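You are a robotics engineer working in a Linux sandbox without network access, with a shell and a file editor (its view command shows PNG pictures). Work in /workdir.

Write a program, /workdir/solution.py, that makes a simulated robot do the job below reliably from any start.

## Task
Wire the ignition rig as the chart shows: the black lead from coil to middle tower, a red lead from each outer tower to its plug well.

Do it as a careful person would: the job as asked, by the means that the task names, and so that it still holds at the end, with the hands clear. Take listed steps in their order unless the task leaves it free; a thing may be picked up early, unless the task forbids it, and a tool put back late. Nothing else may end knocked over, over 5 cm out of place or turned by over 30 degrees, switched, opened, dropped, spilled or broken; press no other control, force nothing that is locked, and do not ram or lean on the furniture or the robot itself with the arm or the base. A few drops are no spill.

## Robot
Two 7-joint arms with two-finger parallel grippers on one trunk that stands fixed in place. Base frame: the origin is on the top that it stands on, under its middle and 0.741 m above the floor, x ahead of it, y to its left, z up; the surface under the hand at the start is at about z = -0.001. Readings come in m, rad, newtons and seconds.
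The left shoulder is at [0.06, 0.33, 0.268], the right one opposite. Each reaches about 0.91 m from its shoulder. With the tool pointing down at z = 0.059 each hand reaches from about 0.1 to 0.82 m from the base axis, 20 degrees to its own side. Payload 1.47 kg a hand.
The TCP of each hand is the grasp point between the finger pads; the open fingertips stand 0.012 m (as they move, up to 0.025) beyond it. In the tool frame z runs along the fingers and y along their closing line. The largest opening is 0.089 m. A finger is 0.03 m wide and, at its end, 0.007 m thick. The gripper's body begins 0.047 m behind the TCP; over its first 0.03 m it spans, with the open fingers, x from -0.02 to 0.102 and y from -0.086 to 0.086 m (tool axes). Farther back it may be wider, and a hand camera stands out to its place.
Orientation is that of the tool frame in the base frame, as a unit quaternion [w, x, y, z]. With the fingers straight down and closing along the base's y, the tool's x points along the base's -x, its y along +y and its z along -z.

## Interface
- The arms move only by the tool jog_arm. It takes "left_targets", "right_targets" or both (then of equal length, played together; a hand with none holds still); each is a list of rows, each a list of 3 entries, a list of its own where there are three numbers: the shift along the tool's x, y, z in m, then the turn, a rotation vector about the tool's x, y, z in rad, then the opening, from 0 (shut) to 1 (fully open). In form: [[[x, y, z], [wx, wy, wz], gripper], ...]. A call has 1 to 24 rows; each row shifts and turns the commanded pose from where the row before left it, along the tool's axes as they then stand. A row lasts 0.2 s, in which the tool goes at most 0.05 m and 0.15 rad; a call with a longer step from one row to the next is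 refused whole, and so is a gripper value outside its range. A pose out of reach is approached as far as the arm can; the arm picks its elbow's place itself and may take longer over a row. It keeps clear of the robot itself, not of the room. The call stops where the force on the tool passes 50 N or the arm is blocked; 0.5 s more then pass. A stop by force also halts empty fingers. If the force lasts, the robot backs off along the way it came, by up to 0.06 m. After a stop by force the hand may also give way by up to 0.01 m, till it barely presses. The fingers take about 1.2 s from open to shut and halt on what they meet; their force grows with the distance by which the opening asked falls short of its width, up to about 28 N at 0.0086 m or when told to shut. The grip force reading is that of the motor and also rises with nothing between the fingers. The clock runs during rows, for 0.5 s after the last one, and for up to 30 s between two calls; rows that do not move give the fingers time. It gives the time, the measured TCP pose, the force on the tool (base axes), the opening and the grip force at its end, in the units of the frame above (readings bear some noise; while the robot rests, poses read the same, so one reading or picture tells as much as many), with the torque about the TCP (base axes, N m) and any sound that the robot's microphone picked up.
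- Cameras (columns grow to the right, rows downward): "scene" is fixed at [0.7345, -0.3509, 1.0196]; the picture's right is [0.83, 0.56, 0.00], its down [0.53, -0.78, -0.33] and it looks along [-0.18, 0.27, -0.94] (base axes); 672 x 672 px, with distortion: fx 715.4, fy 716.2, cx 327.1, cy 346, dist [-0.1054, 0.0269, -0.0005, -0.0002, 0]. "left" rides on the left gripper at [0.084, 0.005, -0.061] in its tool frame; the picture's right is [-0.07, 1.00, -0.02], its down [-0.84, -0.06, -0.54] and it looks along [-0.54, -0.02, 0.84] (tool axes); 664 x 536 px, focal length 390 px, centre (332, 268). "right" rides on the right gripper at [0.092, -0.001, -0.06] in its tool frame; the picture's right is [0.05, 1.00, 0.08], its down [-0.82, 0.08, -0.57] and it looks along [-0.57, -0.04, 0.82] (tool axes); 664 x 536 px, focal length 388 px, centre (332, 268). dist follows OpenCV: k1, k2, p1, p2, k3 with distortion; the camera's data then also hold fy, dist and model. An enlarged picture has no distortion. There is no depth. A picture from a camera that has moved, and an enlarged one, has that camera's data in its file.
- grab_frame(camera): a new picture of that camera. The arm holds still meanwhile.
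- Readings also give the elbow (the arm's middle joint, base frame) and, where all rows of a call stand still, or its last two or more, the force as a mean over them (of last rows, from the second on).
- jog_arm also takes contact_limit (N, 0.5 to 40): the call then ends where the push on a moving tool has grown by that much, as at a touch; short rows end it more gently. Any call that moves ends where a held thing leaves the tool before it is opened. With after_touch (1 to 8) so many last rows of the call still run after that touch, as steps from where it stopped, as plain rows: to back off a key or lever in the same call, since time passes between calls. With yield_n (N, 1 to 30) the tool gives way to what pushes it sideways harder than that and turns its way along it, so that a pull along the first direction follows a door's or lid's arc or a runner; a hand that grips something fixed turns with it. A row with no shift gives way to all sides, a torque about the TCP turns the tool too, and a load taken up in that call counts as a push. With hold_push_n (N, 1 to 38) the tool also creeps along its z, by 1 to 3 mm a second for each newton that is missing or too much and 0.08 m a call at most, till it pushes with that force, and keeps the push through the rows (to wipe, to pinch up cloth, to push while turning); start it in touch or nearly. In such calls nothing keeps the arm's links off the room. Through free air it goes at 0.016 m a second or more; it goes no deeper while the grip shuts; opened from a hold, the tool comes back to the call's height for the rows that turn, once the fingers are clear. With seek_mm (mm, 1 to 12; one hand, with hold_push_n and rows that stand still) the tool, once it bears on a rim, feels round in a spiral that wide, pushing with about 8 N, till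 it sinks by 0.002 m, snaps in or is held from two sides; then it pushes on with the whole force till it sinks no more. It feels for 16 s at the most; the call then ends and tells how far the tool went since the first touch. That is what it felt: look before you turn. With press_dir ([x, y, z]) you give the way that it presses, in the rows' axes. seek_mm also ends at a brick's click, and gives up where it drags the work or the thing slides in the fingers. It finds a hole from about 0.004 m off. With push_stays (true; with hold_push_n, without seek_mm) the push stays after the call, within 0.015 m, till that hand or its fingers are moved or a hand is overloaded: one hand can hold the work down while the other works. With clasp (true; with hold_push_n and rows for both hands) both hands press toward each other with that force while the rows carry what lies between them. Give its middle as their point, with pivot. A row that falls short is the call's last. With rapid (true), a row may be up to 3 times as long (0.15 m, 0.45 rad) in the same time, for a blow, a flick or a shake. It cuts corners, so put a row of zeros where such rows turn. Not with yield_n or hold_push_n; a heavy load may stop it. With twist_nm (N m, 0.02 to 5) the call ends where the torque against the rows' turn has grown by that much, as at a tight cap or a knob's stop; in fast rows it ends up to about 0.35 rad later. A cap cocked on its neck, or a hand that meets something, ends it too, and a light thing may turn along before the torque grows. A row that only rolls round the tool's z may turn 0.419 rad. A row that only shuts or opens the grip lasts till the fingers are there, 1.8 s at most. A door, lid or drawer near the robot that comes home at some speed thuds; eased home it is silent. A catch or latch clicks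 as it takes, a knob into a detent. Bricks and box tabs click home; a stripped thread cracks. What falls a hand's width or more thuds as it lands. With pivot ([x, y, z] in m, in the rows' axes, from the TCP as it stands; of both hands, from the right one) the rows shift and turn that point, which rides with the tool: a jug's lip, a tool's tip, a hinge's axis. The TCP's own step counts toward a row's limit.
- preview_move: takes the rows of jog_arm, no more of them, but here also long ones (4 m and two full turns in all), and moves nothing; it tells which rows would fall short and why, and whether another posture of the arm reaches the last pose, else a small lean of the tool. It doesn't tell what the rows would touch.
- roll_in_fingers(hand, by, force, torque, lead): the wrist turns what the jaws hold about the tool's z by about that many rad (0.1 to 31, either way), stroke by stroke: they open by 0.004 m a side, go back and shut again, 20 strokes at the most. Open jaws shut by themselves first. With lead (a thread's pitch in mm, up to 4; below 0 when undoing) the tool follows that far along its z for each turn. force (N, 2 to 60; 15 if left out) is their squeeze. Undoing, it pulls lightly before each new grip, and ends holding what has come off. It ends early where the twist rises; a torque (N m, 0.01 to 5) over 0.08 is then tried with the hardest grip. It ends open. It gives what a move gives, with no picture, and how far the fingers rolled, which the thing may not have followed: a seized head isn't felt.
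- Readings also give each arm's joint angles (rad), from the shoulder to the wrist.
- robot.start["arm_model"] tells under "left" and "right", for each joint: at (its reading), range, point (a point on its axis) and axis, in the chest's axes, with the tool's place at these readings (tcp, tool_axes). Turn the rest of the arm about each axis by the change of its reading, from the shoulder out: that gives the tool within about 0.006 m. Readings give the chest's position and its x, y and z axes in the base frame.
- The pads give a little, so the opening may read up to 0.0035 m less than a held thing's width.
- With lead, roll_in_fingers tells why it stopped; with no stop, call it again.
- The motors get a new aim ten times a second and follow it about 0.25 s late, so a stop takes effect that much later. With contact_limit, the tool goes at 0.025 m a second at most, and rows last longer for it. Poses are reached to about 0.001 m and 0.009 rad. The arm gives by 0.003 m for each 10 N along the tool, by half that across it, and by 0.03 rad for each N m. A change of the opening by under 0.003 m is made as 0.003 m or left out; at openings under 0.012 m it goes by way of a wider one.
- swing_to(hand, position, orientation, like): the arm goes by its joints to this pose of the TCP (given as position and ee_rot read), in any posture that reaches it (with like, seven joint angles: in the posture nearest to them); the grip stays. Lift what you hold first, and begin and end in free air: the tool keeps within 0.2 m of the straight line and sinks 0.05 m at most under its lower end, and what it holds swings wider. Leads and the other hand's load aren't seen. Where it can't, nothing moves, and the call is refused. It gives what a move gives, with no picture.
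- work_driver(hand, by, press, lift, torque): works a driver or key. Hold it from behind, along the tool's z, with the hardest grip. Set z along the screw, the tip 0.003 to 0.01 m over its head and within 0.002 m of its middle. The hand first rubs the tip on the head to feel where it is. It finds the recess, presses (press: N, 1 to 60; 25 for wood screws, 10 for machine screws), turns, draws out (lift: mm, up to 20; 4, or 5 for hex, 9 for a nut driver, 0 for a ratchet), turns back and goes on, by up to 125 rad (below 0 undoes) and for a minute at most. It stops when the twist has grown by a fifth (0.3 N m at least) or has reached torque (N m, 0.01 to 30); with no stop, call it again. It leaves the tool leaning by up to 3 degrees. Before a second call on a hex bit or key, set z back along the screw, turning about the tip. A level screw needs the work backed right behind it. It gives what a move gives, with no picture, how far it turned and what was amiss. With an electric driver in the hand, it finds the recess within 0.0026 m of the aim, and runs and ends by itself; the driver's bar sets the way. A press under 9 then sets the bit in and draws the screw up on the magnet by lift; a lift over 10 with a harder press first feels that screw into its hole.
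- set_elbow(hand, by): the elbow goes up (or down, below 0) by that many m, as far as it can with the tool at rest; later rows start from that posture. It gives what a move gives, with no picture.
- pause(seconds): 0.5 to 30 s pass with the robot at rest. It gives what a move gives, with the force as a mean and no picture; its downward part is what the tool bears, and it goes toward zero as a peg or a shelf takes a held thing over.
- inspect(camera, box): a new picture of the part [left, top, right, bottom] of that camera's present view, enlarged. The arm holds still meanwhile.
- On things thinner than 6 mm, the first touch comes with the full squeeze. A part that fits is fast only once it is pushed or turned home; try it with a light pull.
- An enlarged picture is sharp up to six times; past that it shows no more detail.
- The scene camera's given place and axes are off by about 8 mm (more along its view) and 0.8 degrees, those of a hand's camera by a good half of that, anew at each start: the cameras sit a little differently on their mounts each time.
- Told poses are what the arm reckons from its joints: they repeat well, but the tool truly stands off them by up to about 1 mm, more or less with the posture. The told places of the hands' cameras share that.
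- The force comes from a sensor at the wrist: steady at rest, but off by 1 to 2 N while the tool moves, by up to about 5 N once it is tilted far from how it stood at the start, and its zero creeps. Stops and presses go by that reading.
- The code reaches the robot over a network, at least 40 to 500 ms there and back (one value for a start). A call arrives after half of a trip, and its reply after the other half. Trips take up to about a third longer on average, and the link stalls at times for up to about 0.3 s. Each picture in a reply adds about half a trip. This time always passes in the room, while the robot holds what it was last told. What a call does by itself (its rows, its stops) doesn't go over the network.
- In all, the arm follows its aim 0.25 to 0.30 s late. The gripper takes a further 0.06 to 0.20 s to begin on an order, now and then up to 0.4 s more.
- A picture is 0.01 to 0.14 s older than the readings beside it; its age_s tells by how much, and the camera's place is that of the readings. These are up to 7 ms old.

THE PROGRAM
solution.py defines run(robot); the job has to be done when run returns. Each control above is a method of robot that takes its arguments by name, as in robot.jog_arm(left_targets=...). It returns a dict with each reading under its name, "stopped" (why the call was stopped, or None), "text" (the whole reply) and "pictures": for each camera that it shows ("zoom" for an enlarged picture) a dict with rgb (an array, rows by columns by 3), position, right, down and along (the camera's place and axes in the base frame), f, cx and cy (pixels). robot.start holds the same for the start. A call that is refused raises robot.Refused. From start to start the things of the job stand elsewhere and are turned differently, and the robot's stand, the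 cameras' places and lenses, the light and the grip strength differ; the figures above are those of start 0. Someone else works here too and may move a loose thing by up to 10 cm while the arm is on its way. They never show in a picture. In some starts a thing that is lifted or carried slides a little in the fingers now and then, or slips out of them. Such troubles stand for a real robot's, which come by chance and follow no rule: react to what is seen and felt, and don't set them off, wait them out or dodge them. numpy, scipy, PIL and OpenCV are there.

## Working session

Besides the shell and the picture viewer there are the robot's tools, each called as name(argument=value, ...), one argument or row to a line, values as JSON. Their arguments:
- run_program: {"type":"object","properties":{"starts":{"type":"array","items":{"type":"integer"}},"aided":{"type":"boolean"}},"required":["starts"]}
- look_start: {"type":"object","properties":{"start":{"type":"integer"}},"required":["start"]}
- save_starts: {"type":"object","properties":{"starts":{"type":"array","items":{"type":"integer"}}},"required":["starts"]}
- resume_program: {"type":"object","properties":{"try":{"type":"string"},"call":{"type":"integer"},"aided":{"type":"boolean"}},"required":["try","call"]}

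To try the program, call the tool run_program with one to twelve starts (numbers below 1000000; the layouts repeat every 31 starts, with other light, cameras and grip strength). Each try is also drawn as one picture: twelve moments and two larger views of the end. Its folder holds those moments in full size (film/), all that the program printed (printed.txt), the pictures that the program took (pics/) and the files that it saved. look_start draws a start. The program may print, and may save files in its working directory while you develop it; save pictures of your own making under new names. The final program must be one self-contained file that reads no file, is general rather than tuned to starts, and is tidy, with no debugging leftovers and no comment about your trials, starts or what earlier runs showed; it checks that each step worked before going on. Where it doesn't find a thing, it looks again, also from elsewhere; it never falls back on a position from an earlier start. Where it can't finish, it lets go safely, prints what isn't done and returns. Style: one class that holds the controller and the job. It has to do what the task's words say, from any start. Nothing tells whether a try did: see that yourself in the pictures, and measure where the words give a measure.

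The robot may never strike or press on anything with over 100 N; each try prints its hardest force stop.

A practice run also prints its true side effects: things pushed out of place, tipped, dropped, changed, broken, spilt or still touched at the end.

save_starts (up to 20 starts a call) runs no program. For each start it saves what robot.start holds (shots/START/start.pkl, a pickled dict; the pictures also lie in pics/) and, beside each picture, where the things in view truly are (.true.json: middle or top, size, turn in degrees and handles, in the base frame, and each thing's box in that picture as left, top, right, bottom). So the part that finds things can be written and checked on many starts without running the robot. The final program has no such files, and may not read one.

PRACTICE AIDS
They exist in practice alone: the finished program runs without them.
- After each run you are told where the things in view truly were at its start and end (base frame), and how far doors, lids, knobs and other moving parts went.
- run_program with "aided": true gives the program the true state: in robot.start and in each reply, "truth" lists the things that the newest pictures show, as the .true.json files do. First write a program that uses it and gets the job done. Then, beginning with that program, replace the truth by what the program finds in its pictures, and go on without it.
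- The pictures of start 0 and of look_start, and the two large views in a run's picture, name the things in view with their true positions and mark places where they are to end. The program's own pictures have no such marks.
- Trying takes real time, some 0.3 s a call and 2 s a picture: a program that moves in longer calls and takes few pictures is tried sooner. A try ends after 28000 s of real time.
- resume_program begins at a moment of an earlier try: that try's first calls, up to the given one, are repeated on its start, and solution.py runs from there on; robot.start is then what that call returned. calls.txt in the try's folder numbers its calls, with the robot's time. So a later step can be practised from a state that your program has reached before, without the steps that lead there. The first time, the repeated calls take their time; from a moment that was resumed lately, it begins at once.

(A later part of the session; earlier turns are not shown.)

```bash
cd /workdir && cat src/50_leads.py src/60_plan.py src/70_act.py src/80_job.py
```

```text
    # ---------------------------------------------------------------- telling the leads apart

    def survey(self, target, eye):
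        view = self.look(target, eye, self.rig_axes[:, 0])
        if view:
            self.views.append(self.add_tints(view))

    def seek_ends(self, colour, tied):
        """Look for the boots that may be plugged next, from more and more places."""
        self.views = []
        for eyes in SURVEYS:
            for x, y, z in eyes:
                self.survey(self.from_rig((0.3 * x, 0.05 + 0.2 * y, 0.08)), self.from_rig((x, y, z)))
            boots = self.find_boots(self.views, colour)
            ends = self.free_ends(boots, colour, tied)
            for doubtful in [boot for boot in boots if not self.is_plain(boot)][:2]:
                if not ends:
                    for side in np.arange(4) * np.pi / 2 + bearing(doubtful.axis):
                        self.survey(doubtful.face, doubtful.face + 0.22 * (level(side) + UP))
                    ends = self.free_ends(self.find_boots(self.views, colour), colour, tied)
            if ends:
                return ends
        return []

    def seated(self, name):
        return Record(colour=self.plugged[name], face=self.socket(name), axis=-UP)

    @staticmethod
    def arch(first, second):
        """Points along the bow in which a cable stands between two boots."""
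        t = np.linspace(0, 1, 36)[:, None]
        handle = np.linspace(0.02, 0.4, 40)[:, None, None]
        a, b = (boot.face - BOOT_LENGTH * boot.axis for boot in (first, second))
        bows = (a + (b - a) * t ** 2 * (3 - 2 * t)
                - 3 * handle * t * (1 - t) * ((1 - t) * first.axis + t * second.axis))
        return bows[abs(length(np.diff(bows, axis=1)).sum(1) - CABLE_LENGTH[first.colour]).argmin()]

    def free_ends(self, boots, colour, tied):
        """Of these boots the end of the lead in socket tied, or else the ends of the loose leads."""
        count = (2 if colour == "black" else 8) - list(self.plugged.values()).count(colour)
        single, pairs = [boot for boot in boots if self.is_plain(boot)][:count], []
        span = CABLE_LENGTH[colour] + 2 * BOOT_LENGTH - 0.007

        def crook(pair):
            a, b = pair
            line = a.face - b.face
            return abs(length(line) - span) / 0.1 + length(a.axis - unit(line)) + length(b.axis + unit(line))

        def neck_height(boot):
            return self.to_rig(boot.face - BOOT_LENGTH * boot.axis)[2]

        all_seen = len(single) == count
        while len(single) > 1:
            a, b = min(itertools.combinations(single, 2), key=crook)
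            if tied and crook((a, b)) > 0.9:
                break
            a.other_end, b.other_end = b.face, a.face
            pairs.append([a, b])
            single = [boot for boot in single if boot is not a and boot is not b]
        for boot in single:
            boot.tied = tied
            boot.other_end = self.socket(tied) if tied else boot.face - span * unit(boot.axis * [1, 1, 0])
        if not tied:
            return sum(pairs, single)
        single = sorted((boot for boot in single if length(boot.face - boot.other_end) < span), key=neck_height)
        return [boot for boot in single[-1:] if neck_height(boot) > 0.022 or all_seen and len(single) == 1]

    def lies_flat(self, boot):
        return abs(self.to_rig(self.middle(boot))[2] - BARREL_RADIUS) < 0.003 and abs(boot.axis[2]) < 0.12

    def confirm(self, boot):
        """The boot as a close look shows it, or None if it is no longer there."""
        view = self.add_tints(self.picture(self.middle(boot), 0.11))
        drawn = self.random.normal(0, 0.5, (600, 6)) @ ANY_WAY
        near = self.match_boot([view], boot.colour, boot.face + drawn[:, :3], unit(boot.axis + drawn[:, 3:]))
        if 2 * near.body + near.pin < 1.0:
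            return None
        sight = unit(boot.face - view.origin)
        near.face += sight * ((boot.face - near.face) @ sight)
        near.axis = unit(near.axis + sight * ((boot.axis - near.axis) @ sight))
        near = self.refine_boot([view] + self.open_views(self.views, self.middle(boot)), near, ANY_WAY)
        if self.lies_flat(near):
            near.face[2], near.axis = self.rig_origin[2] + BARREL_RADIUS, unit(near.axis * [1, 1, 0])
            near = self.refine_boot([view], near, ANY_WAY[[0, 1, 3, 4]])
        return near if length(self.middle(near) - self.middle(boot)) < 0.008 else None

    # ---------------------------------------------------------------- planning

    @staticmethod
    def grip(lean, depth, ahead):
        """A held boot in the tool frame: its face, and its axes (toward the hand, across, pin)."""
        axes = turn(np.multiply.outer(np.pi / 2 - lean, [0, 1, 0]))
        toward, pin = axes[..., 0], axes[..., 2]
        beside_tower = excess(FINGER_WIDTH * np.sin(lean), depth + 0.007)
        ahead = np.maximum(ahead, 0.003 - beside_tower / np.tan(lean))
        face = (toward * (toward @ FINGER_CORNER + depth)[..., None]
                + pin * (pin @ abs(FINGER_CORNER) + ahead)[..., None])
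        x, _, z = np.moveaxis(face - np.multiply.outer(np.linspace(0, BARREL_LENGTH), pin), -1, 0)
        between_pads = np.mean((abs(x) < abs(FINGER_CORNER[0])) & (z < FINGER_CORNER[2]), axis=0)
        return Record(face=face, axes=axes, cost=6 * (1 - between_pads) ** 2 + 500 * excess(0.007, depth))

    @staticmethod
    def tool_pose(grip, face, axes):
        """The tool's pose that gives a held boot this face and these axes."""
        tool = axes @ np.swapaxes(grip.axes, -1, -2)
        return face - (tool @ grip.face[..., None])[..., 0], tool

    @staticmethod
    def upright(side):
        """The axes of a boot that is held pin down with the hand at this bearing from it."""
        return turn(np.multiply.outer(side, UP)) @ np.diag([1.0, -1.0, -1.0])

    def shoulder(self):
        return self.forward(self.reading("joint angles")[None])[2][0, 1]

    def pose_cost(self, place, axes, own=None):
        """The cost of a pose at a boot, with the way in along the fingers and the arm's reach."""
        x, y, z = np.einsum("...i,...ij->j...", self.shoulder() - place, axes)
        to_wrist = np.hypot(np.hypot(x, y) - 0.076, z + 0.247)
        return (self.hand_crowding(place, axes, own) + 40 * excess(abs(to_wrist - 0.41), 0.18)
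                + self.hand_crowding(place - 0.5 * STAND_OFF * axes[..., 2], axes, own) / 2
                + self.hand_crowding(place - STAND_OFF * axes[..., 2], axes, own) / 2)

    def side_cost(self, side):
        """Once a red lead stands, the hand keeps to the side of the rig on which the leads lie."""
        return 20.0 * ("red" in self.plugged.values()) * ((level(side) @ self.rig_axes)[..., 1] < 0.35)

    def cable_cost(self, lead, end, faces, swing, side):
        """What carries do to a lead: a cost, and where its other end is at each step."""
        spans = CABLE_LENGTH[lead.colour] + 2 * BOOT_LENGTH - 0.12 * swing
        if lead.tied:
            gaps = faces - end[:, None]
            cost = (100 * excess(length(gaps), spans - 0.05) + 10 * excess(0.1, length(gaps[..., :2]))).sum(1)
            return cost, faces - gaps
        ends = []
        for face, span, swung in zip(faces.transpose(1, 0, 2), spans.T, swing.T):
            gap = (face - end) * [1, 1, 0]
            most = np.sqrt(np.maximum(span ** 2 - (face - end)[:, 2] ** 2, 0.1 ** 2))
            kept = np.clip(length(gap), np.minimum(0.17 + 0.45 * excess(0.7, swung), most), most)
            end = end + gap - unit(gap) * kept[:, None]
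            ends.append(end)
        cost = 15 * excess(length(gap), 0.24) + 30 * excess(faces[..., 2].max(1), 0.17)
        # The short lead's end leaves the board, and may go round with the hand.
        for landing in [end, faces[:, -1] - 0.2 * level(side)][:2 if lead.colour == "black" else 1]:
            x, y, _ = self.to_rig(landing).T
            cost += (25 * excess(0.15, y) + 15 * excess(abs(x), 0.18)
                     + 15 * excess(abs(length((landing - self.shoulder())[:, :2]) - 0.53), 0.13))
        if self.plugged:  # a cable must not be led round the standing ones
            x, y, _ = np.moveaxis(self.to_rig(faces), -1, 0)
            cost += 60 * (excess(x, x[:, -1:] + 0.04) * (y < 0)).max(1)
        return cost, np.stack(ends, 1)

    def drafts(self, choices, count):
        """Random plans, each a row of numbers, round the grips that suit both ends of the carry."""
        rolls = np.radians(np.r_[np.arange(-180, 180, 15), -6, 6])
        sides = np.radians(np.arange(0, 360, 15)) + bearing(self.rig_axes[:, 0])
        grips = self.grip(*GRIPS.T[..., None])
        put = {name: self.pose_cost(*self.tool_pose(grips, self.socket(name), self.upright(sides)), boot.tied)
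               for boot, name in choices}
        costs = []
        for boot, name in choices:
            held = turn(turn_between(-UP, boot.axis)) @ self.upright(bearing(boot.axis) + rolls)
            take = self.pose_cost(*self.tool_pose(grips, boot.face, held)) + grips.cost
            costs.append(take[:, :, None] + put[name][:, None] + self.side_cost(sides))
        odds = np.exp((np.min(costs) - np.ravel(costs)) / 1.5)
        drafts = []
        for drawn in self.random.choice(len(odds), count, p=odds / odds.sum()):
            which, grip, roll, side = np.unravel_index(drawn, np.shape(costs))
            boot, goal = choices[which][0], self.socket(choices[which][1])
            haul, rise = self.random.uniform([-0.14, 0.045], [0.0 if boot.tied else 0.16, 0.1])
            first = boot.face + haul * unit(boot.face - boot.other_end) + self.random.normal(0, 0.02, 3)
            ways = np.array([first, (first + goal) / 2 + self.random.normal(0, 0.06, 3)])
            ways[:, 2] = max(goal[2] + rise, boot.face[2] + 0.025)
            turned = np.sort(self.random.uniform(0, [1.5, 1.2], (2, 2)), axis=0)
            drafts.append([which, *GRIPS[grip], rolls[roll], sides[side], rise,
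                           *np.hstack([ways, turned]).flat, *self.random.uniform(SEED_LOW, SEED_HIGH)])
        return np.array(drafts)

    def unfold(self, choices, drafts, refused):
        """The poses and postures that drafts stand for, and their costs."""
        drafts = np.clip(drafts, DRAFT[:, 0], DRAFT[:, 1])
        lead, (roll, side, rise) = choices[0][0], drafts[:, 4:7].T
        face, axis, end, goal = np.stack([(boot.face, boot.axis, boot.other_end, self.socket(name))
                                          for boot, name in choices], 1)[:, drafts[:, 0].astype(int)]
        keys = np.zeros((len(drafts), 7, 5))
        keys[:, :2, :3] = np.stack([face, face + 0.025 * UP], 1)
        keys[:, 2:4], keys[:, 4:, 3:] = drafts[:, 7:17].reshape(-1, 2, 5), 1
        keys[:, 4:, :3] = np.stack([goal + 0.04 * level(side) + np.outer(rise, UP), goal + HOVER * UP, goal], 1)
        faces, (swing, share) = ROUTE_STEPS @ keys[..., :3], (ROUTE_STEPS @ keys[..., 3:]).transpose(2, 0, 1)
        cost, ends = self.cable_cost(lead, end, faces, swing, side)
        cable = np.unwrap(bearing(ends - faces))

        # The hand spins about the boot the way that never takes it across the boot's own cable.
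        first = (bearing(axis) + roll - cable[:, 0]) % (2 * np.pi)
        swept = cable - cable[:, :1]
        spin = share * ((side - cable[:, -1]) % (2 * np.pi) - first + swept[:, -1])[:, None]
        cost += 5 * excess(abs(first[:, None] + spin - swept - np.pi).max(1), 1.6) ** 2
        cost += 0.08 * (spin - 2 * swept)[:, -1] ** 2
        held = (turn(spin[..., None] * UP) @ turn((1 - swing[..., None]) * turn_between(-UP, axis)[:, None])
                @ self.upright(bearing(axis) + roll)[:, None])
        grip = self.grip(*drafts[:, 1:4].T[..., None])
        places, axes = self.tool_pose(grip, faces, held)
        body = faces[:, 3:-3, None] + held[:, 3:-3, None, :, 2] * np.linspace(0.008, -0.1, 7)[:, None]
        strides = length(np.diff([faces, places - 0.2 * axes[..., 2], places + 0.1 * axes[..., 0]], axis=2))
        cost += (grip.cost[:, 0] + self.side_cost(side) + (strides + 100 * excess(strides, 0.065)).sum((0, 2))
                 + self.pose_cost(places[:, 0], axes[:, 0])
                 + self.pose_cost(places[:, -1] - 0.002 * UP, axes[:, -1], lead.tied)
                 + self.hand_crowding(places[:, 2:-3], axes[:, 2:-3], lead.tied, 0.015).max(1)
                 + self.hand_crowding(places[:, -3:-1], axes[:, -3:-1], lead.tied).max(1)
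                 + self.crowding(body, BARREL_RADIUS, 0.015, lead.tied).max(1))

        ready, miss = self.solve(drafts[:, 17:], places[:, 0] - STAND_OFF * axes[:, 0, :, 2], axes[:, 0], 16)
        drafts[:, 17:] = ready
        postures, misses = self.track(ready, places, axes)
        flat = postures.reshape(-1, 7)
        toil = (self.strain(flat) + self.crowding(*self.arm_balls(flat), 0.04, lead.tied)).reshape(misses.shape)
        cost += (toil.max(1) + toil[:, -1] + 6 * excess(abs(np.diff(postures, axis=1)).max((1, 2)), 0.45)
                 + 300 * np.sqrt(excess(np.maximum(miss, misses.max(1)), 0.001)))
        for other in refused:
            cost += 10 * (abs(postures - other.postures).max((1, 2)) < 0.7)
        return Record(draft=drafts, cost=cost, places=places, axes=axes, ready=ready, postures=postures,
                      side=side, landing=ends[:, -1])

    def plan(self, choices, refused=()):
        """The best way to do one of the (boot, socket) choices, unlike those that the arm refused.

        The best of many random drafts are varied, and fewer of them kept from round to round."""
        plans = self.unfold(choices, self.drafts(choices, 1000), refused)
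        drafts, costs = plans.draft, plans.cost
        for kept in (80, 80, 60, 40, 40, 24, 24, 12, 12, 12, 6, 6, 6, 3, 3, 3):
            drafts = drafts[np.argsort(costs)[:kept], None]
            shape = (kept, 240 // kept, len(DRAFT))
            change = DRAFT[:, 2] * self.random.normal(size=shape) * (self.random.random(shape) < 0.25)
            change[:, 0] = 0
            plans = self.unfold(choices, (drafts + change).reshape(240, -1), refused)
            best = plans.cost.reshape(kept, -1).argmin(1) + shape[1] * np.arange(kept)
            drafts, costs = plans.draft[best], plans.cost[best]
        plan = Record(**{key: value[plans.cost.argmin()] for key, value in vars(plans).items()})
        plan.boot, plan.socket = choices[int(plan.draft[0])]
        plan.grip = self.grip(*plan.draft[1:4])
        return plan

    # ---------------------------------------------------------------- handling a boot

    def holds_boot(self):
        return 0.0135 < self.reading("grip_width") < 0.0195 and self.opening[self.hand] == SHUT

    def reach_for(self, choices):
        """Go to the start of a good plan that the arm agrees to follow; give that plan, or None."""
        plans, refused = [], []
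        for bearable in (10, 12, 16, 22, 30):
            plans = sorted(plans + [self.plan(choices, refused)], key=lambda plan: plan.cost)
            if plans[0].cost < bearable:
                plan = plans.pop(0)
                if self.travel(plan.ready) and self.can_follow([*zip(plan.places, plan.axes)]):
                    return plan
                refused.append(plan)
        return None

    def pick(self, plan):
        """Look at the boot once more from close by, and grip it where it is now."""
        boot = self.confirm(plan.boot)
        if boot is None:
            return False
        held = turn(turn_between(plan.boot.axis, boot.axis)) @ plan.axes[0] @ plan.grip.axes
        place, axes = self.tool_pose(plan.grip, boot.face, held)
        opening = self.opening[self.hand] = NARROW if self.lies_flat(boot) else WIDE
        self.follow([(place - 0.025 * axes[:, 2], axes)], pace=0.015)
        for _ in range(3):
            self.follow([(place, axes)], pace=0.005, contact_limit=6)
            if 0.0015 < length(self.pose()[0] - place) < 0.008:
                self.opening[self.hand] += 0.008  # a finger rests on the next lead: push that aside
                self.follow([(place, axes)], pace=0.001)
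            if length(self.pose()[0] - place) < 0.0025:
                self.set_grip(SHUT)
                return self.holds_boot()
            self.set_grip(opening + 0.012)
            self.set_grip(opening)
        return False

    def carry(self, plan):
        poses = [*zip(plan.places, plan.axes)]
        return all(self.follow(part, pace=0.025) and self.holds_boot()
                   for part in (poses[1:6], poses[6:-1]))

    def press(self, grip, goal):
        """Push the held boot down step by step, giving way sideways, and take the load off again.

        Tell whether it clicked, and how high over the socket its face came to stand."""
        (start, axes), rest = self.pose(), self.reading("contact_force")
        shift, aim = -0.008 * UP, start
        for _ in range(20):
            reply = self.jog([(axes.T @ shift / 2, np.zeros(3))] * 2 + [STILL])
            aim = aim + shift
            place, load = self.pose()[0], self.reading("contact_force") - rest
            height = (place + axes @ grip.face - goal)[2]
            clicked = "snap" in str(reply.get("heard"))
            most = RIM_PUSH if height > ON_RIM else FULL_PUSH
            if clicked or reply["stopped"] or load[2] > most or height < -0.008:
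                break
            shift = np.append(np.clip(load[:2] / 3000, -0.002, 0.002), -0.004)
        if not reply["stopped"]:
            self.jog([(axes.T @ (place - aim) / 3, np.zeros(3))] * 3 + [STILL])
        return clicked, height

    def plug(self, plan):
        """Set the pin in its socket, feeling round for the hole if need be, and press it home."""
        goal, upright = self.socket(plan.socket), self.upright(plan.side)
        for _ in range(3):
            grip = self.gauge(plan.grip, plan.boot.colour)
            if grip.body < 0.25 or grip.pin < 0.2:
                return False
            for offset in PROBES:
                poses = [self.tool_pose(grip, goal + upright @ offset + (PIN_LENGTH + 0.003) * UP, upright)]
                place, axes = self.pose()
                poses.insert(0, (place + excess(poses[0][0][2], place[2]) * UP, axes))
                self.follow(poses, pace=0.008)
                clicked, height = self.press(grip, goal)
                if clicked:
                    return True
                if height < ON_RIM or not self.holds_boot():
                    break
            place, axes = self.pose()
            self.follow([(place + (HOVER - height) * UP, axes)], pace=0.005)
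            if not self.holds_boot():
                break
        return False

    def put_back(self, plan):
        """Go back along the carry from wherever it ended, and lay the boot down if it is held."""
        reached = length(plan.places[:-1] - self.pose()[0]).argmin()
        poses = [*zip(plan.places, plan.axes)][reached:0:-1]
        if poses and self.holds_boot():
            self.follow(poses + [(plan.places[0] + 0.008 * UP, plan.axes[0])], pace=0.025)
        self.let_go()

    def let_go(self, aside=0.0):
        """Open the fingers and draw the hand back along them, then aside from the rig's length."""
        self.set_grip(OPEN)
        place, axes = self.pose()
        back = 0.005 * UP - STAND_OFF * axes[:, 2]
        aside = aside * np.sign(self.to_rig(place + 3 * back)[1]) * self.rig_axes[:, 1]
        self.follow([(place + back, axes), (place + 1.7 * back + aside, axes)], pace=0.018)

    # ---------------------------------------------------------------- the job

    def plug_one_end(self, colour, ends):
        tied = next((name for name in ends if name in self.plugged), None)
        names = [name for name in ends if name != tied][:2 if colour == "black" else 1]
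        for _ in range(4):
            boots = self.seek_ends(colour, tied)
            if tied and boots:
                self.arches[tied] = self.arch(self.seated(tied), boots[0])
            plan = boots and self.reach_for([*itertools.product(boots, names)])
            if not plan:
                continue
            if not (self.pick(plan) and self.carry(plan) and self.plug(plan)):
                self.put_back(plan)
                continue
            self.let_go(aside=0.06)
            self.plugged[plan.socket] = colour
            other = self.seated(tied) if tied else Record(face=plan.landing, axis=-UP)
            self.arches[tied or plan.socket] = self.arch(self.seated(plan.socket), other)
            return
        raise RuntimeError(f"the {colour} lead could not be plugged in")

    def work(self):
        self.find_rig()
        for colour, ends in [("black", ("coil", "middle")), ("red", ("D", "2")), ("red", ("A", "1")),
                             ("red", ("B", "3")), ("red", ("C", "4"))]:
            while any(name not in self.plugged for name in ends):
                self.plug_one_end(colour, ends)
```

```bash
cd /workdir && ls dev && cat dev/harness.py dev/mk.py dev/run_full.py dev/tg4.py dev/gdata.py dev/common.py dev/ed.py dev/say.sh
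```

```text
ba0.py
ba1.py
base.py
coarse.py
common.py
dry.py
ed.py
emu.py
gdata.py
handm.py
harness.py
mk.py
off.py
prof.py
run_calib.py
run_first.py
run_full.py
run_ins.py
say.sh
show.py
t2.py
tags.py
tboots.py
tg2.py
tg3.py
tg4.py
tgauge.py
tplan.py
ttint.py


# ======================= development harness =======================
import pickle, time
class Dev(IgnitionJob):
    def __init__(self, robot):
        self.log=[]; self.t0=time.time(); self.tag='start'; self.ncall=0; self.out=open('say.txt','w')
        pickle.dump(dict(robot.start),open('start.pkl','wb'))
        super().__init__(robot)
    def say(self,*a):
        print(f"[{self.ncall} t={self.now['t']:.0f} r={time.time()-self.t0:.0f} c={time.process_time():.0f}]",*a,file=self.out,flush=True)
    def call(self, control, **k):
        try: o=super().call(control,**k)
        except self.robot.Refused as e:
            self.say('REFUSED',control,e); raise
        self.ncall+=1
        if hasattr(self,'pg'):
            g,goal,F=self.pg; p,R=self.pose(); F=self.reading('contact_force')-F
            self.trace.append('%.1f:%.0f/%.0f'%((p+R@g.face-goal)[2]*1e3,F[2],length(F[:2])))
        if o.get('stopped') or o.get('heard') not in(None,'snap'): self.say(control,'STOP' if o.get('stopped') else '',str(o.get('stopped'))[:110],'| heard',o.get('heard'),'F',self.reading('contact_force'),'at',self.rr(self.pose()[0]))
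        if control=='swing_to' and np.abs(self.reading('joint angles')-k['like']).max()>.35: self.say('SWING DIFFERS',np.round(k['like'],2),self.reading('joint angles'))
        for name,p in (o.get('pictures') or {}).items():
            self.log.append(dict(call=self.ncall,tag=self.tag,name=name,cam=k.get('camera'),pic={a:b for a,b in p.items() if a!='rgb'},truth=o.get('truth'),pose=self.pose(),q=self.reading('joint angles'),width=float(self.reading('grip_width')),state=self.state()))
        return o
    def note(self,kind,**k): self.log.append(dict(kind=kind,call=self.ncall,pose=self.pose(),q=self.reading('joint angles'),width=float(self.reading('grip_width')),state=self.state(),**k))
    def mm(self,v): return np.round(np.asarray(v)*1000,1).tolist()
    def rr(self,v): return np.round(self.to_rig(v)*1000).astype(int).tolist()
    def state(self):
        return pickle.dumps({k:v for k,v in vars(self).items() if k not in('robot','now','log','t0','tag','ncall','out','views')})
    def dump(self):
        pickle.dump(self.log,open('log.pkl','wb'))
    def scene(self,P=None,size=.6):
        tag,self.tag=self.tag,'scene'
        v=self.as_view(self.robot.start['pictures']['scene']); H,W=v.rgb.shape[:2]
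        q,d=self.project(v,self.from_rig((0,.05,.12)) if P is None else P); r=min(size/2*v.focal[0]/d,H/2-1,W/2-1); q=np.clip(q,r,np.array([W,H])-r)
        o=self.call('inspect',camera='scene',box=[int(x) for x in(q[0]-r,q[1]-r,q[0]+r,q[1]+r)]); self.tag=tag; return o
    def calibrate(self):
        self.tag='calib'; ok=super().calibrate()
        self.say('calib',ok,self.hand,self.mm(self.rig_origin),round(np.degrees(bearing(self.rig_axes[:,0])),2),self.mm(self.mount_error.get(self.hand,0)))
        t=[x for l in self.log for x in (l.get('truth') or []) if x['name']=='ignition rig']
        if t: self.say('  rig err',self.mm(self.rig_origin-[*t[0]['centre'][:2],t[0]['foot_top_z'][0]]))
        return ok
    def true_boot(self,P):
        t=[x for x in self.now.get('truth') or [] if 'boot' in x['name']]
        return min(t,key=lambda x:length(x['centre']-P)) if t else None
    def plan(self,choices,refused=()):
        self.note('plan',choices=choices); p=super().plan(choices,refused); r=self.rr
        self.say('PLAN',p.socket,r(p.boot.face),'c%.1f'%p.cost,'g%.0f/%.1f/%.0f'%(np.degrees(p.draft[1]),*p.draft[2:4]*1e3),'r%.0f'%np.degrees(p.draft[4]),'side%.0f'%np.degrees(wrapped(p.side-bearing(self.rig_axes[:,0]))),'' if p.boot.tied else r(p.landing)[:2])
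        return p
    def can_follow(self,poses):
        ok=super().can_follow(poses)
        if not ok or self.ncall<45: self.say('preview',ok,self.now['text'][:200])
        return ok
    def press(self,grip,goal):
        self.trace=[]; self.pg=(grip,goal,self.reading('contact_force')); r=super().press(grip,goal); t=self.trace; del self.trace,self.pg
        self.say('press',r[0],'%.1f'%(r[1]*1e3),*(t if not r[0] else [len(t),t[0],t[-3] if len(t)>2 else ''])); return r

    def pick(self,plan):
        self.tag='pick'; ok=super().pick(plan); ok or self.say('PICK FAILED',self.reading('grip_width')); return ok
    def carry(self,plan):
        self.tag='carry'; ok=super().carry(plan); ok or self.say('CARRY FAILED',self.reading('grip_width'),'dq %.2f'%abs(self.reading('joint angles')-plan.postures[-2]).max()); return ok
    def plug(self,plan):
        self.tag='plug'; self.note('plug',plan=plan); ok=super().plug(plan); p,R=self.pose()
        self.say('PLUGGED' if ok else 'PLUG FAILED',plan.socket); return ok
    def survey(self,*a):
        self.tag='survey'; return super().survey(*a)
    def free_ends(self,boots,colour,tied):
        B=super().free_ends(boots,colour,tied); self.dump()
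        self.say('free',colour,tied,len(B),*[(self.rr(self.middle(b)),'t%d'%np.degrees(np.arccos(-b.axis[2])),'%.2f/%.2f'%(b.body,b.pin)) for b in B if tied or not self.lies_flat(b)],'TRUE',[(x['name'][0],self.rr(np.array(x['centre'])),x['tilt']) for x in self.now.get('truth') or [] if 'boot' in x['name'] and 2<x['tilt']<87])
        return B
    def confirm(self,boot):
        self.tag='confirm'; self.note('confirm',boot=boot); b=super().confirm(boot); t=self.true_boot(boot.face); self.tag='pick'
        self.say('confirm',b and ('moved',self.mm(self.middle(b)-self.middle(boot)),'%.2f/%.2f'%(b.body,b.pin),'t%d'%np.degrees(np.arccos(-b.axis[2]))),t and ('err',self.mm(self.middle(b or boot)-t['centre']),t['tilt'])); return b
    def gauge(self,grip,colour):
        self.tag='gauge'; g=super().gauge(grip,colour); p,R=self.pose(); t=self.true_boot(p); self.tag='plug'
        self.say('gauge',g and (self.mm((g.face-grip.face)@grip.axes),'%.0fdeg %.2f/%.2f'%(np.degrees((g.axes[:,2]@grip.axes)[0]),g.body,g.pin)),t and g and ('err',self.mm((g.face-.012*g.axes[:,2]-R.T@(t['centre']-p))@grip.axes),'tilt',t['tilt'])); return g
    def let_go(self,*a,**k):
        r=super().let_go(*a,**k); self.scene(); return r
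"""mk.py script [run call]: build solution.py, optionally with the state of an earlier run at a call"""
import sys,glob,pickle,base64,zlib,numpy as np
out=''.join(open(f).read() for f in sorted(glob.glob('/workdir/src/*.py')))+open('/workdir/dev/harness.py').read()
if len(sys.argv)>2:
    run,call=sys.argv[2],int(sys.argv[3])
    L=[l for l in pickle.load(open(f'/workdir/runs/{run}/log.pkl','rb')) if l['call']<=call]
    st=pickle.load(open(f'/workdir/runs/{run}/start.pkl','rb'))
    pics={k:{**p,'rgb':np.zeros_like(p['rgb'])} for k,p in st['pictures'].items()}
    plans=[l['plan'] for l in L if 'plan' in l]
    out+='\nSAVED=%r\n'%base64.b64encode(zlib.compress(pickle.dumps((L[-1]['state'],pics,plans[-1] if plans else None,call))))
    out+='''
def restore(cls,robot):
    import base64,zlib
    state,pics,plan,call=pickle.loads(zlib.decompress(base64.b64decode(SAVED)))
    robot.start['pictures']=pics
    j=cls(robot); vars(j).update(pickle.loads(state)); j.ncall=call
    return j,plan
'''
out+=open('/workdir/dev/'+sys.argv[1]).read()
open('/workdir/solution.py','w').write(out)
class D2(Dev):
    def find_rig(self):
        super().find_rig()
        self.chart=self.from_rig(np.array([*itertools.product(np.arange(-.3,.22,.03),[.5,.55],np.arange(0,.27,.03))]))
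def run(robot):
    j=D2(robot)
    try: j.work()
    except RuntimeError as e: j.say('FAILED',e); print(e)
    finally: j.dump()
from tg2 import *
C=cases(RUNS+['012_start0','012_start2'])
J=S.IgnitionJob; fe=J.find_edges
O=S.OUTLINE
def mk(sh,tipw,reaches,K,gaps,sig):
    def fit_grip(self,view,grip,colour):
        place,axes=self.pose(); held=axes@grip.axes; face=place+axes@grip.face
        F=np.array([[sh,0,0,0,0,0],[0,.0007,0,0,0,0],[0,0,.003,0,0,0],[.0015,0,0,.1,0,0],[0,0,0,0,.02,0]])
        freedom=np.hstack([F[:,:3]@held.T,F[:,3:]@held.T])
        def posed(x): return face+(x@freedom)[...,:3],unit(held[:,2]+(x@freedom)[...,3:])
        x=np.zeros(5)
        for gap,spread in gaps:
            X=x+self.random.normal(0,spread,(1500,5)); b,p=self.likeness([view],colour,*posed(X),gap)
            x=X[(K*(b+p)-(X**2).sum(1)).argmax()]
        def residuals(x):
            off=((self.project(view,self.outline(view,*posed(x))[0])[0]-edges)*normals).sum(1)
            return np.r_[x,sig*weight*off/np.sqrt(1+off**2/4)]
        for reach in reaches:
            edges,normals,weight=self.find_edges(view,colour,*posed(x),reach); weight=weight*np.where(O[:,0]>.015,tipw,1)
            x=least_squares(residuals,x,method='lm',ftol=1e-4).x
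        f,a=posed(x); body,pin=self.likeness([view],colour,f[None],a[None],.0015)[:,0]
        return Record(face=axes.T@(f-place),axes=axes.T@turn(turn_between(held[:,2],a))@held,body=body,pin=pin)
    return fit_grip
for c in C:
    c.v=c.j.add_tints(view_of(c.j,c.l)); c.v.tints[...,3]=1
    if not hasattr(c.plan,'draft'): c.plan.draft=np.zeros(3)
G=((.0015,1),(.0006,.4),(.0003,.2))
for a in [(.001,.3,(.0007,.0004,.0003),100,G,1),(.001,.3,(.0007,.0004,.0003),100,G,.5),(.001,1,(.0007,.0004,.0003),100,G,.5),(.0006,.3,(.0007,.0004,.0003),100,G,.7),(.001,.3,(.0004,.0003),40,G,.5)]:
    J.fit_grip=mk(*a); print(a[:4],a[5]); evaluate(C,a[0]==.0006)
from off import *
def cases(runs):
    out=[]
    for run in runs:
        plan=None
        for l in log_of(run):
            if l.get('kind')=='plug': plan=l['plan']; first=True
            if l.get('tag')=='gauge':
                j=job_for(run,l); p,R=l['pose']; g=plan.grip
                t=min((x for x in l['truth'] if 'boot' in x['name']),key=lambda x:length(x['centre']-p-R@g.face))
                off=(R.T@(t['centre']-p)-(g.face-.012*g.axes[:,2]))@g.axes
                out.append(Record(run=run,l=l,j=j,plan=plan,first=first,off=off,tilt=t['tilt'],t=t)); first=False
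    return out
RUNS=sorted(os.path.basename(p) for p in glob.glob('/workdir/runs/014_*'))
if __name__=='__main__':
    C=cases(RUNS); F=[c for c in C if c.first]
    O=np.array([c.off for c in F])*1e3; print(len(C),len(F),O.mean(0),O.std(0),abs(O).max(0)); print(sorted(c.tilt for c in F))
    ims=[]
    for c in [C[i] for i in (0,1,3,5,13,26,40,62)]:
        v=view_of(c.j,c.l); p,R=c.l['pose']; q=c.j.project(v,p+R@c.plan.grip.face)[0].astype(int)
        ims.append(cv2.resize(v.rgb[max(q[1]-150,0):q[1]+190,q[0]-100:q[0]+100],None,fx=1.6,fy=1.6,interpolation=cv2.INTER_CUBIC))
    common.grid([(255*(i/255)**.6).astype(np.uint8) for i in ims],4,'/workdir/view/m.png')
import cv2, numpy as np, pickle, json, glob, os
def starts():
    return sorted(int(os.path.basename(p)) for p in glob.glob('/workdir/shots/*') if os.path.exists(p+'/start.pkl'))
def load(i): return pickle.load(open(f'/workdir/shots/{i}/start.pkl','rb'))
def truth(i,cam='scene'): return json.load(open(f'/workdir/shots/{i}/pics/000_{cam}.true.json'))['things']
def project(p,P):
    P=np.asarray(P,float); d=P-p['position']
    x=d@np.array(p['right']); y=d@np.array(p['down']); z=d@np.array(p['along'])
    x=x/z;y=y/z
    if p.get('dist') is not None:
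        k1,k2,p1,p2,k3=p['dist']; r=x*x+y*y; g=1+k1*r+k2*r*r+k3*r**3
        x,y=x*g+2*p1*x*y+p2*(r+2*x*x), y*g+p1*(r+2*y*y)+2*p2*x*y
    return np.stack([p['cx']+p['f']*x,p['cy']+p.get('fy',p['f'])*y],-1)
def rect(p,o,u,v,nu,nv):
    a,b=np.meshgrid(np.arange(nu),np.arange(nv))
    P=np.array(o)+a[...,None]*np.array(u)+b[...,None]*np.array(v)
    m=project(p,P).astype(np.float32)
    return cv2.remap(p['rgb'],m[...,0],m[...,1],cv2.INTER_CUBIC)
def grid(ims,n,path):
    h=max(i.shape[0] for i in ims); w=max(i.shape[1] for i in ims)
    out=np.zeros((h*((len(ims)+n-1)//n),w*n,3),np.uint8)
    for k,i in enumerate(ims):
        if i.ndim==2: i=np.dstack([i]*3)
        out[k//n*h:k//n*h+i.shape[0],k%n*w:k%n*w+i.shape[1]]=i
    cv2.imwrite(path,out[...,::-1])
def pic(path):
    path=path.replace('.png','')
    p={k:(np.array(v) if isinstance(v,list) else v) for k,v in json.load(open(path+'.json')).items()}
    p['rgb']=cv2.imread(path+'.png')[...,::-1].copy(); return p
def ray(p,uv):
    d=p['along']+p['right']*(uv[0]-p['cx'])/p['f']+p['down']*(uv[1]-p['cy'])/p.get('fy',p['f']); return d/np.linalg.norm(d)
def sub(f,a,b):
    p='/workdir/'+(f if '/' in f else 'src/'+f); s=open(p).read(); assert s.count(a)==1,(f,a[:60],s.count(a)); open(p,'w').write(s.replace(a,b))
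def meth(f,name,new):
    """replace a whole method"""
    import re
    p='/workdir/'+(f if '/' in f else 'src/'+f); s=open(p).read()
    m=re.search(r'(    @staticmethod\n)?    def '+name+r'\(.*?(?=\n    (def |@|# ---)|\Z)',s,re.S); assert m,name
    tail=s[m.end():]
    open(p,'w').write(s[:m.start()]+new.rstrip('\n')+('\n' if tail else '\n\n')+tail if new else s[:m.start()]+tail.lstrip('\n'))
#!/bin/bash
# say.sh run [width]
sed -e 's/stopped in row \([0-9]*\) ([a-z]* hand): /r\1 /' -e 's/the force on the tool changed by as much as was asked[^|]*/touch /' -e 's/it sank and bears again[^|]*/sank /' -e 's/; the commanded[^|]*/ /' -e 's/ r=[0-9]* c=[0-9]*//' -e 's/jog_arm STOP //' -e 's/| heard None//' -e "s/'//g" -e 's/, /,/g' /workdir/runs/$1/say.txt | cut -c1-${2:-200}
```

```bash
cd /workdir && cat dev/off.py dev/tg2.py dev/tboots.py dev/tags.py dev/dry.py; ls runs | tail -30; ls runs/014_start0 runs/014_start0/pics | head -30
```

```text
"""offline access to the program's methods on logged runs"""
import sys, glob, pickle, os, types, numpy as np, cv2
sys.path.insert(0,'/workdir/dev')
import common
src=''.join(open(f).read() for f in sorted(glob.glob('/workdir/src/*.py')))
S=types.ModuleType('S'); exec(compile(src,'/workdir/view/all.py','exec'),S.__dict__); open('/workdir/view/all.py','w').write(src)
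globals().update({k:v for k,v in S.__dict__.items() if not k.startswith('__')})
np.set_printoptions(precision=3,suppress=True,linewidth=170)
class FakeRobot:
    class Refused(Exception): pass
    def __init__(s,start): s.start=start
def job_for(run,entry=None):
    n=int(run.rstrip('/').split('start')[-1])
    p=f'/workdir/runs/{run}/start.pkl'
    st=pickle.load(open(p,'rb')) if os.path.exists(p) else common.load(n%31)
    j=S.IgnitionJob(FakeRobot(st))
    if entry is not None:
        vars(j).update(pickle.loads(entry['state']))
        j.now[j.hand+'_joint angles']=entry['q']; j.now[j.hand+'_position']=entry['pose'][0]
        j.now[j.hand+'_ee_rot']=np.roll(S.Rotation.from_matrix(entry['pose'][1]).as_quat(),1); j.now[j.hand+'_grip_width']=entry['width']
    return j
def log_of(run):
    L=pickle.load(open(f'/workdir/runs/{run}/log.pkl','rb'))
    files=sorted((f for f in glob.glob(f'/workdir/runs/{run}/pics/*.png') if not os.path.basename(f).startswith('000_')),key=lambda f:int(os.path.basename(f).split('_')[0]))
    P=[l for l in L if 'pic' in l]
    for l in P:
        if 'file' in l: l['file']=f'/workdir/runs/{run}/'+l['file']
    if P and 'file' not in P[0]:
        files=files[len(files)-len(P):]
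        for l,f in zip(P,files): l['file']=f
    return L
def view_of(j,l,correct=True):
    v=j.as_view({**l['pic'],'rgb':cv2.imread(l['file'])[...,::-1].copy()})
    return j.corrected(v,j.mount_error.get(j.hand,np.zeros(6))) if correct and l['cam']!='scene' else v
from gdata import *
def evaluate(C,show=False):
    E=[]
    for c in C:
        j=c.j; g0=c.plan.grip
        if not hasattr(c,'v'): c.v=j.add_tints(view_of(j,c.l))
        j.random=np.random.default_rng(0)
        g=j.fit_grip(c.v,g0,c.plan.boot.colour); R=c.l['pose'][1]
        e=((g.face-.012*g.axes[:,2])-(g0.face-.012*g0.axes[:,2]))@g0.axes-c.off
        W=j.upright(c.plan.side); tl=np.degrees((R@g.axes[:,2])@W)[:2]
        E.append([*e*1e3,tl[0],length(tl)-c.tilt,c.tilt,np.degrees(c.plan.draft[1]),c.plan.boot.colour=='black',g.body,g.pin,c.first,c.l['call'],int(c.run.split('start')[1])])
    E=np.array(E); F=E[E[:,5]<2]
    print('mean',F[:,:4].mean(0),'std',F[:,:4].std(0),'mad',1.48*np.median(abs(F[:,:4]-np.median(F[:,:4],0)),0),'max',abs(F[:,:4]).max(0))
    if show: print(E[(abs(E[:,0])>1.6)|(abs(E[:,4])>3)|(E[:,5]>4)].round(1))
    return E
if __name__=='__main__': evaluate(cases(RUNS),True)
from off import *
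import time
def surveys(r):
    L=[l for l in log_of(r) if 'pic' in l]; out=[]; cur=[]
    for l in L+[dict(tag='')]:
        if l['tag']=='survey': cur.append(l)
        elif cur: out.append(cur); cur=[]
    return L,out
def tinted(r,L,l,mask=True):
    j=job_for(r,l)
    if j.hand not in j.grey: j.take_grey(view_of(j,L[0]))
    return j,j.add_tints(view_of(j,l))
def truths(ls):
    T={tuple(x['centre']):x for l in ls for x in l['truth'] or [] if 'boot' in x['name']}
    out=[]
    for t in T.values():
        if all(length(np.array(t['centre'])-o['centre'])>.004 for o in out): out.append(t)
    return out
def report(j,B,T,c):
    T=[t for t in T if t['name'].startswith(c) and min(length(t['centre']-j.socket(n)-.012*UP) for n in SOCKETS)>.006]
    ok=[];bad=[];used=[]
    for b in B:
        t=min(T,key=lambda t:length(t['centre']-j.middle(b))) if T else None; e=length(t['centre']-j.middle(b))*1000 if T else 99
        if e<6: ok.append('%.2f/%.2f:%.1f'%(b.body,b.pin,e)+('(t%d %d)'%(t['tilt'],np.degrees(np.arccos(-b.axis[2]))) if t['tilt']<85 else '')); used.append(t)
        else: bad.append('%.2f/%.2f%s'%(b.body,b.pin,(j.to_rig(j.middle(b))*1000).round().astype(int).tolist()))
    print('  ',c,*ok,'| FALSE' if bad else '',*bad[:4],*['| MISS %s t%d'%((j.to_rig(np.array(t['centre']))*1000).round(),t['tilt']) for t in T if t not in used])
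if __name__=='__main__':
  for r in sys.argv[1:]:
    r,*sel=r.split(':'); L,SS=surveys(r)
    for ls in [SS[int(i)] for i in sel[0].split(',')] if sel else SS:
        js,vs=zip(*[tinted(r,L,l) for l in ls]); j=js[-1]; T=truths(ls); print(r,ls[0]['call'])
        for c in COLOURS: report(j,j.find_boots(vs,c),T,c)
"""tags.py cols scale run:tag[:i,j,..] ..."""
from off import *
n=int(sys.argv[1]); sc=float(sys.argv[2]); ims=[]
for a in sys.argv[3:]:
    r,tag,*sel=a.split(':'); L=[l for l in log_of(r) if 'pic' in l]
    L=[l for l in L if l['tag']==tag] if not tag[0].isdigit() else [l for l in L if str(l['call']) in tag.split(',')]
    if sel: L=[L[int(i)] for i in sel[0].split(',') if int(i)<len(L)]
    for l in L:
        im=cv2.resize(cv2.imread(l['file'])[...,::-1],None,fx=sc,fy=sc,interpolation=cv2.INTER_AREA if sc<1 else cv2.INTER_CUBIC)
        cv2.putText(im,f"{r} {l['call']}",(3,14),0,.45,(0,255,0),1); ims.append(im)
common.grid(ims,n,'/workdir/view/m.png')
"""dry.py starts...: plan the whole job on the true layout with predicted landings"""
from off import *
import time
from tplan import lying
def rig_of(i):
    j=S.IgnitionJob(FakeRobot(common.load(i)))
    j.spot_rig([j.as_view(p) for p in j.robot.start['pictures'].values()]); j.rig_origin[2]=.008
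    j.hand='right' if j.rig_origin[1]<0 else 'left'
    j.chart=j.from_rig(np.array([*itertools.product(np.arange(-.3,.22,.03),[.5,.55],np.arange(0,.27,.03))]))
    return j
def desc(j,p):
    if p is None: return 'NONE'
    yaw=bearing(j.rig_axes[:,0]); own=p.boot.tied
    soft=j.clearance(*j.hand_balls(p.places,p.axes),own)[1].min(); arm=j.clearance(*j.arm_balls(p.postures),own)[1].min()
    r=lambda v:(j.to_rig(v)*1000).round().astype(int).tolist()
    return ' '.join(map(str,['%6s'%p.socket,r(p.boot.face),'c%.1f'%p.cost,'g%.0f/%.1f/%.0f'%(np.degrees(p.draft[1]),*p.draft[2:4]*1e3),'r%.0f'%np.degrees(p.draft[4]),'side%.0f'%np.degrees(wrapped(p.side-yaw)),[r(w[:3])+np.round(w[3:],1).tolist() for w in p.draft[7:17].reshape(2,5)],'soft %.0f %.0f'%(soft*1e3,arm*1e3),'' if own else r(p.landing)[:2]])).replace(', ',',')
if __name__=='__main__':
  for i in map(int,sys.argv[1:]):
    j=rig_of(i); print('==',i,j.hand,j.rig_origin,np.degrees(bearing(j.rig_axes[:,0])).round())
    leads={'black':[(.096,-.16,.16)],'red':[(.123,-.325,.155),(.177,-.325,.155),(.150,-.155,.325),(.204,-.155,.325)]}
    for colour,ends in [("black", ("coil", "middle")), ("red", ("D", "2")), ("red", ("A", "1")),("red", ("B", "3")), ("red", ("C", "4"))]:
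        if colour=='red' and ends[0] in os.environ.get('REV',''): ends=ends[::-1]
        B=[(lying(j,n,*e,colour),(n,a,b)) for n,a,b in leads[colour] for e in((a,b),(b,a))]
        t=time.time(); p=j.plan([(b,name) for b,_ in B for name in ends[:2 if colour=='black' else 1]])
        if p.cost>9 and colour=='red':
            p2=j.plan([(b,ends[1]) for b,_ in B])
            if p2.cost+3<p.cost: p=p2
        print(desc(j,p))
        if not p: break
        leads[colour].remove([l for b,l in B if b is p.boot][0]); j.plugged[p.socket]=colour
        s=j.socket(p.socket); d=(p.landing-s)*[1,1,0]; r=np.clip(length(d),.17,.24)
        f=s+unit(d)*(r if colour=='red' else .2); f[2]=j.rig_origin[2]+(.014 if colour=='red' else .12)
        b=Record(colour=colour,face=f,axis=unit(unit(d)*.6-UP),tied=p.socket,other_end=s)
        j.arches[p.socket]=j.arch(j.seated(p.socket),b)
        q=j.plan([(b,[e for e in ends if e!=p.socket][0])]); print(desc(j,q))
        if not q: break
        j.plugged[q.socket]=colour; j.arches[p.socket]=j.arch(j.seated(p.socket),j.seated(q.socket))
003_start26
004_start1
005_start1
006_start1
007_start1
008_start1
009_start1
010_start1
010_start12
010_start15
010_start2
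011_start1
011_start12
011_start2
011_start9
012_start0
012_start12
012_start2
012_start9
013_start0
014_start0
014_start1
014_start12
014_start2
014_start3
014_start9
runs/014_start0:
calls.txt
film
film.png
log.pkl
pics
printed.txt
say.txt
solution.py
start.pkl

runs/014_start0/pics:
000_left.json
000_left.png
000_right.json
000_right.png
000_scene.json
000_scene.png
008_right.json
008_right.png
012_right.json
012_right.png
015_right.json
015_right.png
019_right.json
019_right.png
023_right.json
023_right.png
026_right.json
026_right.png
```

```bash
cd /workdir && dev/say.sh 014_start1 170
```

```text
[19 t=28] calib True right [538.8,-260.6,1.2] 4.56 [3.2,-2.4,-4.0,-2.8,3.5,-7.0]
[19 t=28]   rig err [-0.2,0.4,0.2]
[31 t=41] free black None 2 TRUE []
[31 t=41] PLAN middle [172,97,8] c2.7 g7/5.6/-1 r1 side-99 [-9,142]
[34 t=55] preview True every row is in reach
[35 t=55] confirm (moved,[0.6,-0.5,0.4],0.80/0.81,t90) (err,[0.8,0.9,0.7],90)
[37 t=59] r6 touch  F [-0.2  0.2  0.4] at [151,95,33]
[41 t=65] r2 touch  F [ 0.1 -0.1  1.1] at [152,97,32]
[45 t=71] r2 touch  F [-0.4  0.2  0.2] at [152,93,29]
[51 t=85] gauge ([4.0,0.3,2.5],4deg 0.47/0.81) (err,[1.6,0.5,1.3],tilt,1)
[55 t=90] press False 13.6 13.8:6/2 13.8:11/2 13.8:3/2
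[66 t=105] press True -2.4 10 11.8:3/1 2.3:34/2
[66 t=105] PLUGGED middle
[82 t=127] free black middle 1 ([81,228,132],t46,0.82/0.77) TRUE [(b,[81,227,132],47)]
[82 t=127] PLAN coil [81,237,124] c1.9 g24/12.2/3 r70 side107 
[86 t=138] confirm (moved,[0.1,-0.3,-0.2],0.84/0.82,t47) (err,[-0.1,1.0,-0.1],47)
[92 t=150] gauge ([2.5,0.3,0.7],0deg 0.70/0.79) (err,[1.5,-0.3,0.7],tilt,0)
[100 t=161] press True -1.5 7 13.3:3/2 3.0:12/3
[100 t=161] PLUGGED coil
[115 t=181] free red None 8 TRUE []
[115 t=181] PLAN D [167,177,9] c5.5 g60/6.9/-2 r1 side-75 [-141,161]
[119 t=196] confirm (moved,[0.2,-0.7,-0.1],0.87/0.76,t90) (err,[0.0,0.6,0.7],90)
[126 t=212] gauge ([-1.2,0.1,-0.0],0deg 0.76/0.78) (err,[-0.1,0.1,-0.3],tilt,1)
[129 t=217] press False 14.6 14.8:7/3 14.5:1/0
[133 t=222] press False 15.7 15.8:7/1 15.8:13/2 15.7:1/1
[142 t=234] press True -0.5 8 14.4:6/3 3.9:20/4
[142 t=234] PLUGGED D
[157 t=254] free red D 1 ([-97,156,25],t16,0.77/0.41) TRUE [(r,[-97,155,27],17)]
[157 t=254] PLAN 2 [-99,159,14] c1.2 g31/14.0/4 r1 side112 
[161 t=267] confirm (moved,[0.1,0.2,1.7],0.81/0.66,t18) (err,[-0.5,1.1,0.3],17)
[167 t=278] gauge ([-0.8,0.1,0.6],-0deg 0.76/0.76) (err,[0.8,-0.0,-0.2],tilt,1)
[174 t=287] press True -0.4 6 11.8:3/0 4.3:18/3
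[174 t=287] PLUGGED 2
[189 t=307] free red None 6 TRUE []
[189 t=307] PLAN A [-337,124,8] c7.4 g37/6.4/-6 r0 side135 [167,128]
[193 t=321] confirm (moved,[0.1,-0.8,0.3],0.87/0.82,t90) (err,[-0.2,-0.1,0.7],90)
[199 t=334] gauge ([0.9,0.4,0.5],2deg 0.78/0.80) (err,[-0.0,0.5,0.4],tilt,1)
[206 t=344] press True -0.6 6 11.5:1/1 3.6:11/2
[206 t=344] PLUGGED A
[221 t=361] free red A 1 ([208,136,28],t4,0.70/0.26) TRUE [(r,[209,135,28],4)]
[221 t=361] PLAN 1 [209,135,16] c4.6 g57/14.0/4 r-190 side105 
[225 t=374] confirm (moved,[1.1,-0.5,-1.1],0.78/0.60,t5) (err,[0.7,0.2,-1.2],4)
[231 t=387] gauge ([-0.7,0.3,0.1],0deg 0.71/0.70) (err,[-0.7,-0.1,0.8],tilt,1)
[234 t=392] press False 14.1 14.2:9/3 14.0:2/3
[237 t=396] press False 14.8 14.9:12/4 14.9:1/1
[244 t=406] press True -0.5 6 11.1:2/1 4.1:14/3
[244 t=406] PLUGGED 1
[259 t=426] free red None 4 TRUE []
[259 t=426] PLAN B [-167,205,9] c3.7 g59/7.0/-5 r0 side144 [153,204]
[263 t=439] confirm (moved,[-0.2,-0.5,-0.1],0.87/0.79,t90) (err,[-0.3,0.9,0.7],90)
[270 t=454] gauge ([-0.3,0.6,0.7],2deg 0.75/0.81) (err,[0.0,0.2,-0.0],tilt,2)
[279 t=466] press True -1.1 8 11.6:1/1 3.4:21/5
[279 t=466] PLUGGED B
[294 t=486] free red B 1 ([166,135,12],t88,0.80/0.77) TRUE []
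[294 t=486] PLAN 3 [176,141,12] c4.5 g25/9.5/4 r5 side105 
[298 t=499] confirm (moved,[0.1,-0.7,-0.6],0.78/0.82,t88) (err,[0.8,0.6,-1.1],89)
[300 t=503] r7 touch  F [-1.2  0.5  0.6] at [152,129,33]
[305 t=514] gauge ([0.9,0.7,0.1],-2deg 0.76/0.81) (err,[-0.5,0.4,0.7],tilt,2)
[308 t=518] press False 14.6 14.7:10/2 14.4:1/2
[311 t=522] press False 14.9 15.0:13/3 15.1:2/0
[320 t=534] press True -1.2 8 11.5:2/2 1.5:32/3
[320 t=534] PLUGGED 3
[336 t=556] free red None 2 TRUE []
[336 t=556] PLAN C [336,151,8] c5.0 g57/6.7/-6 r-0 side79 [-168,152]
[340 t=571] confirm (moved,[0.5,-0.7,0.2],0.87/0.79,t90) (err,[-0.1,0.4,0.7],90)
[346 t=585] gauge ([6.4,0.6,-2.1],-2deg 0.42/0.78) (err,[8.3,0.6,-1.2],tilt,3)
[349 t=590] press False 17.4 17.4:10/4 17.7:0/1
[352 t=594] press False 17.3 17.4:9/1 17.4:1/0
[355 t=598] press False 17.3 17.4:10/4 17.5:1/1
[358 t=602] press False 17.4 17.5:10/4 17.3:1/1
[361 t=607] press False 17.6 17.6:10/3 17.6:0/0
[371 t=620] press True 1.0 9 13.1:4/1 2.8:22/1
[371 t=620] PLUGGED C
[386 t=641] free red C 1 ([-165,123,22],t38,0.86/0.58) TRUE [(r,[-166,122,23],39)]
[386 t=641] PLAN 4 [-169,129,13] c1.6 g26/14.0/4 r-47 side104 
[390 t=653] confirm (moved,[0.4,-0.2,0.2],0.88/0.71,t38) (err,[0.8,0.6,-0.2],39)
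[396 t=665] gauge ([-1.7,0.1,0.7],-2deg 0.77/0.81) (err,[-0.4,0.3,0.8],tilt,1)
[404 t=676] press True -1.0 7 11.4:2/3 0.7:13/1
[404 t=676] PLUGGED 4
```

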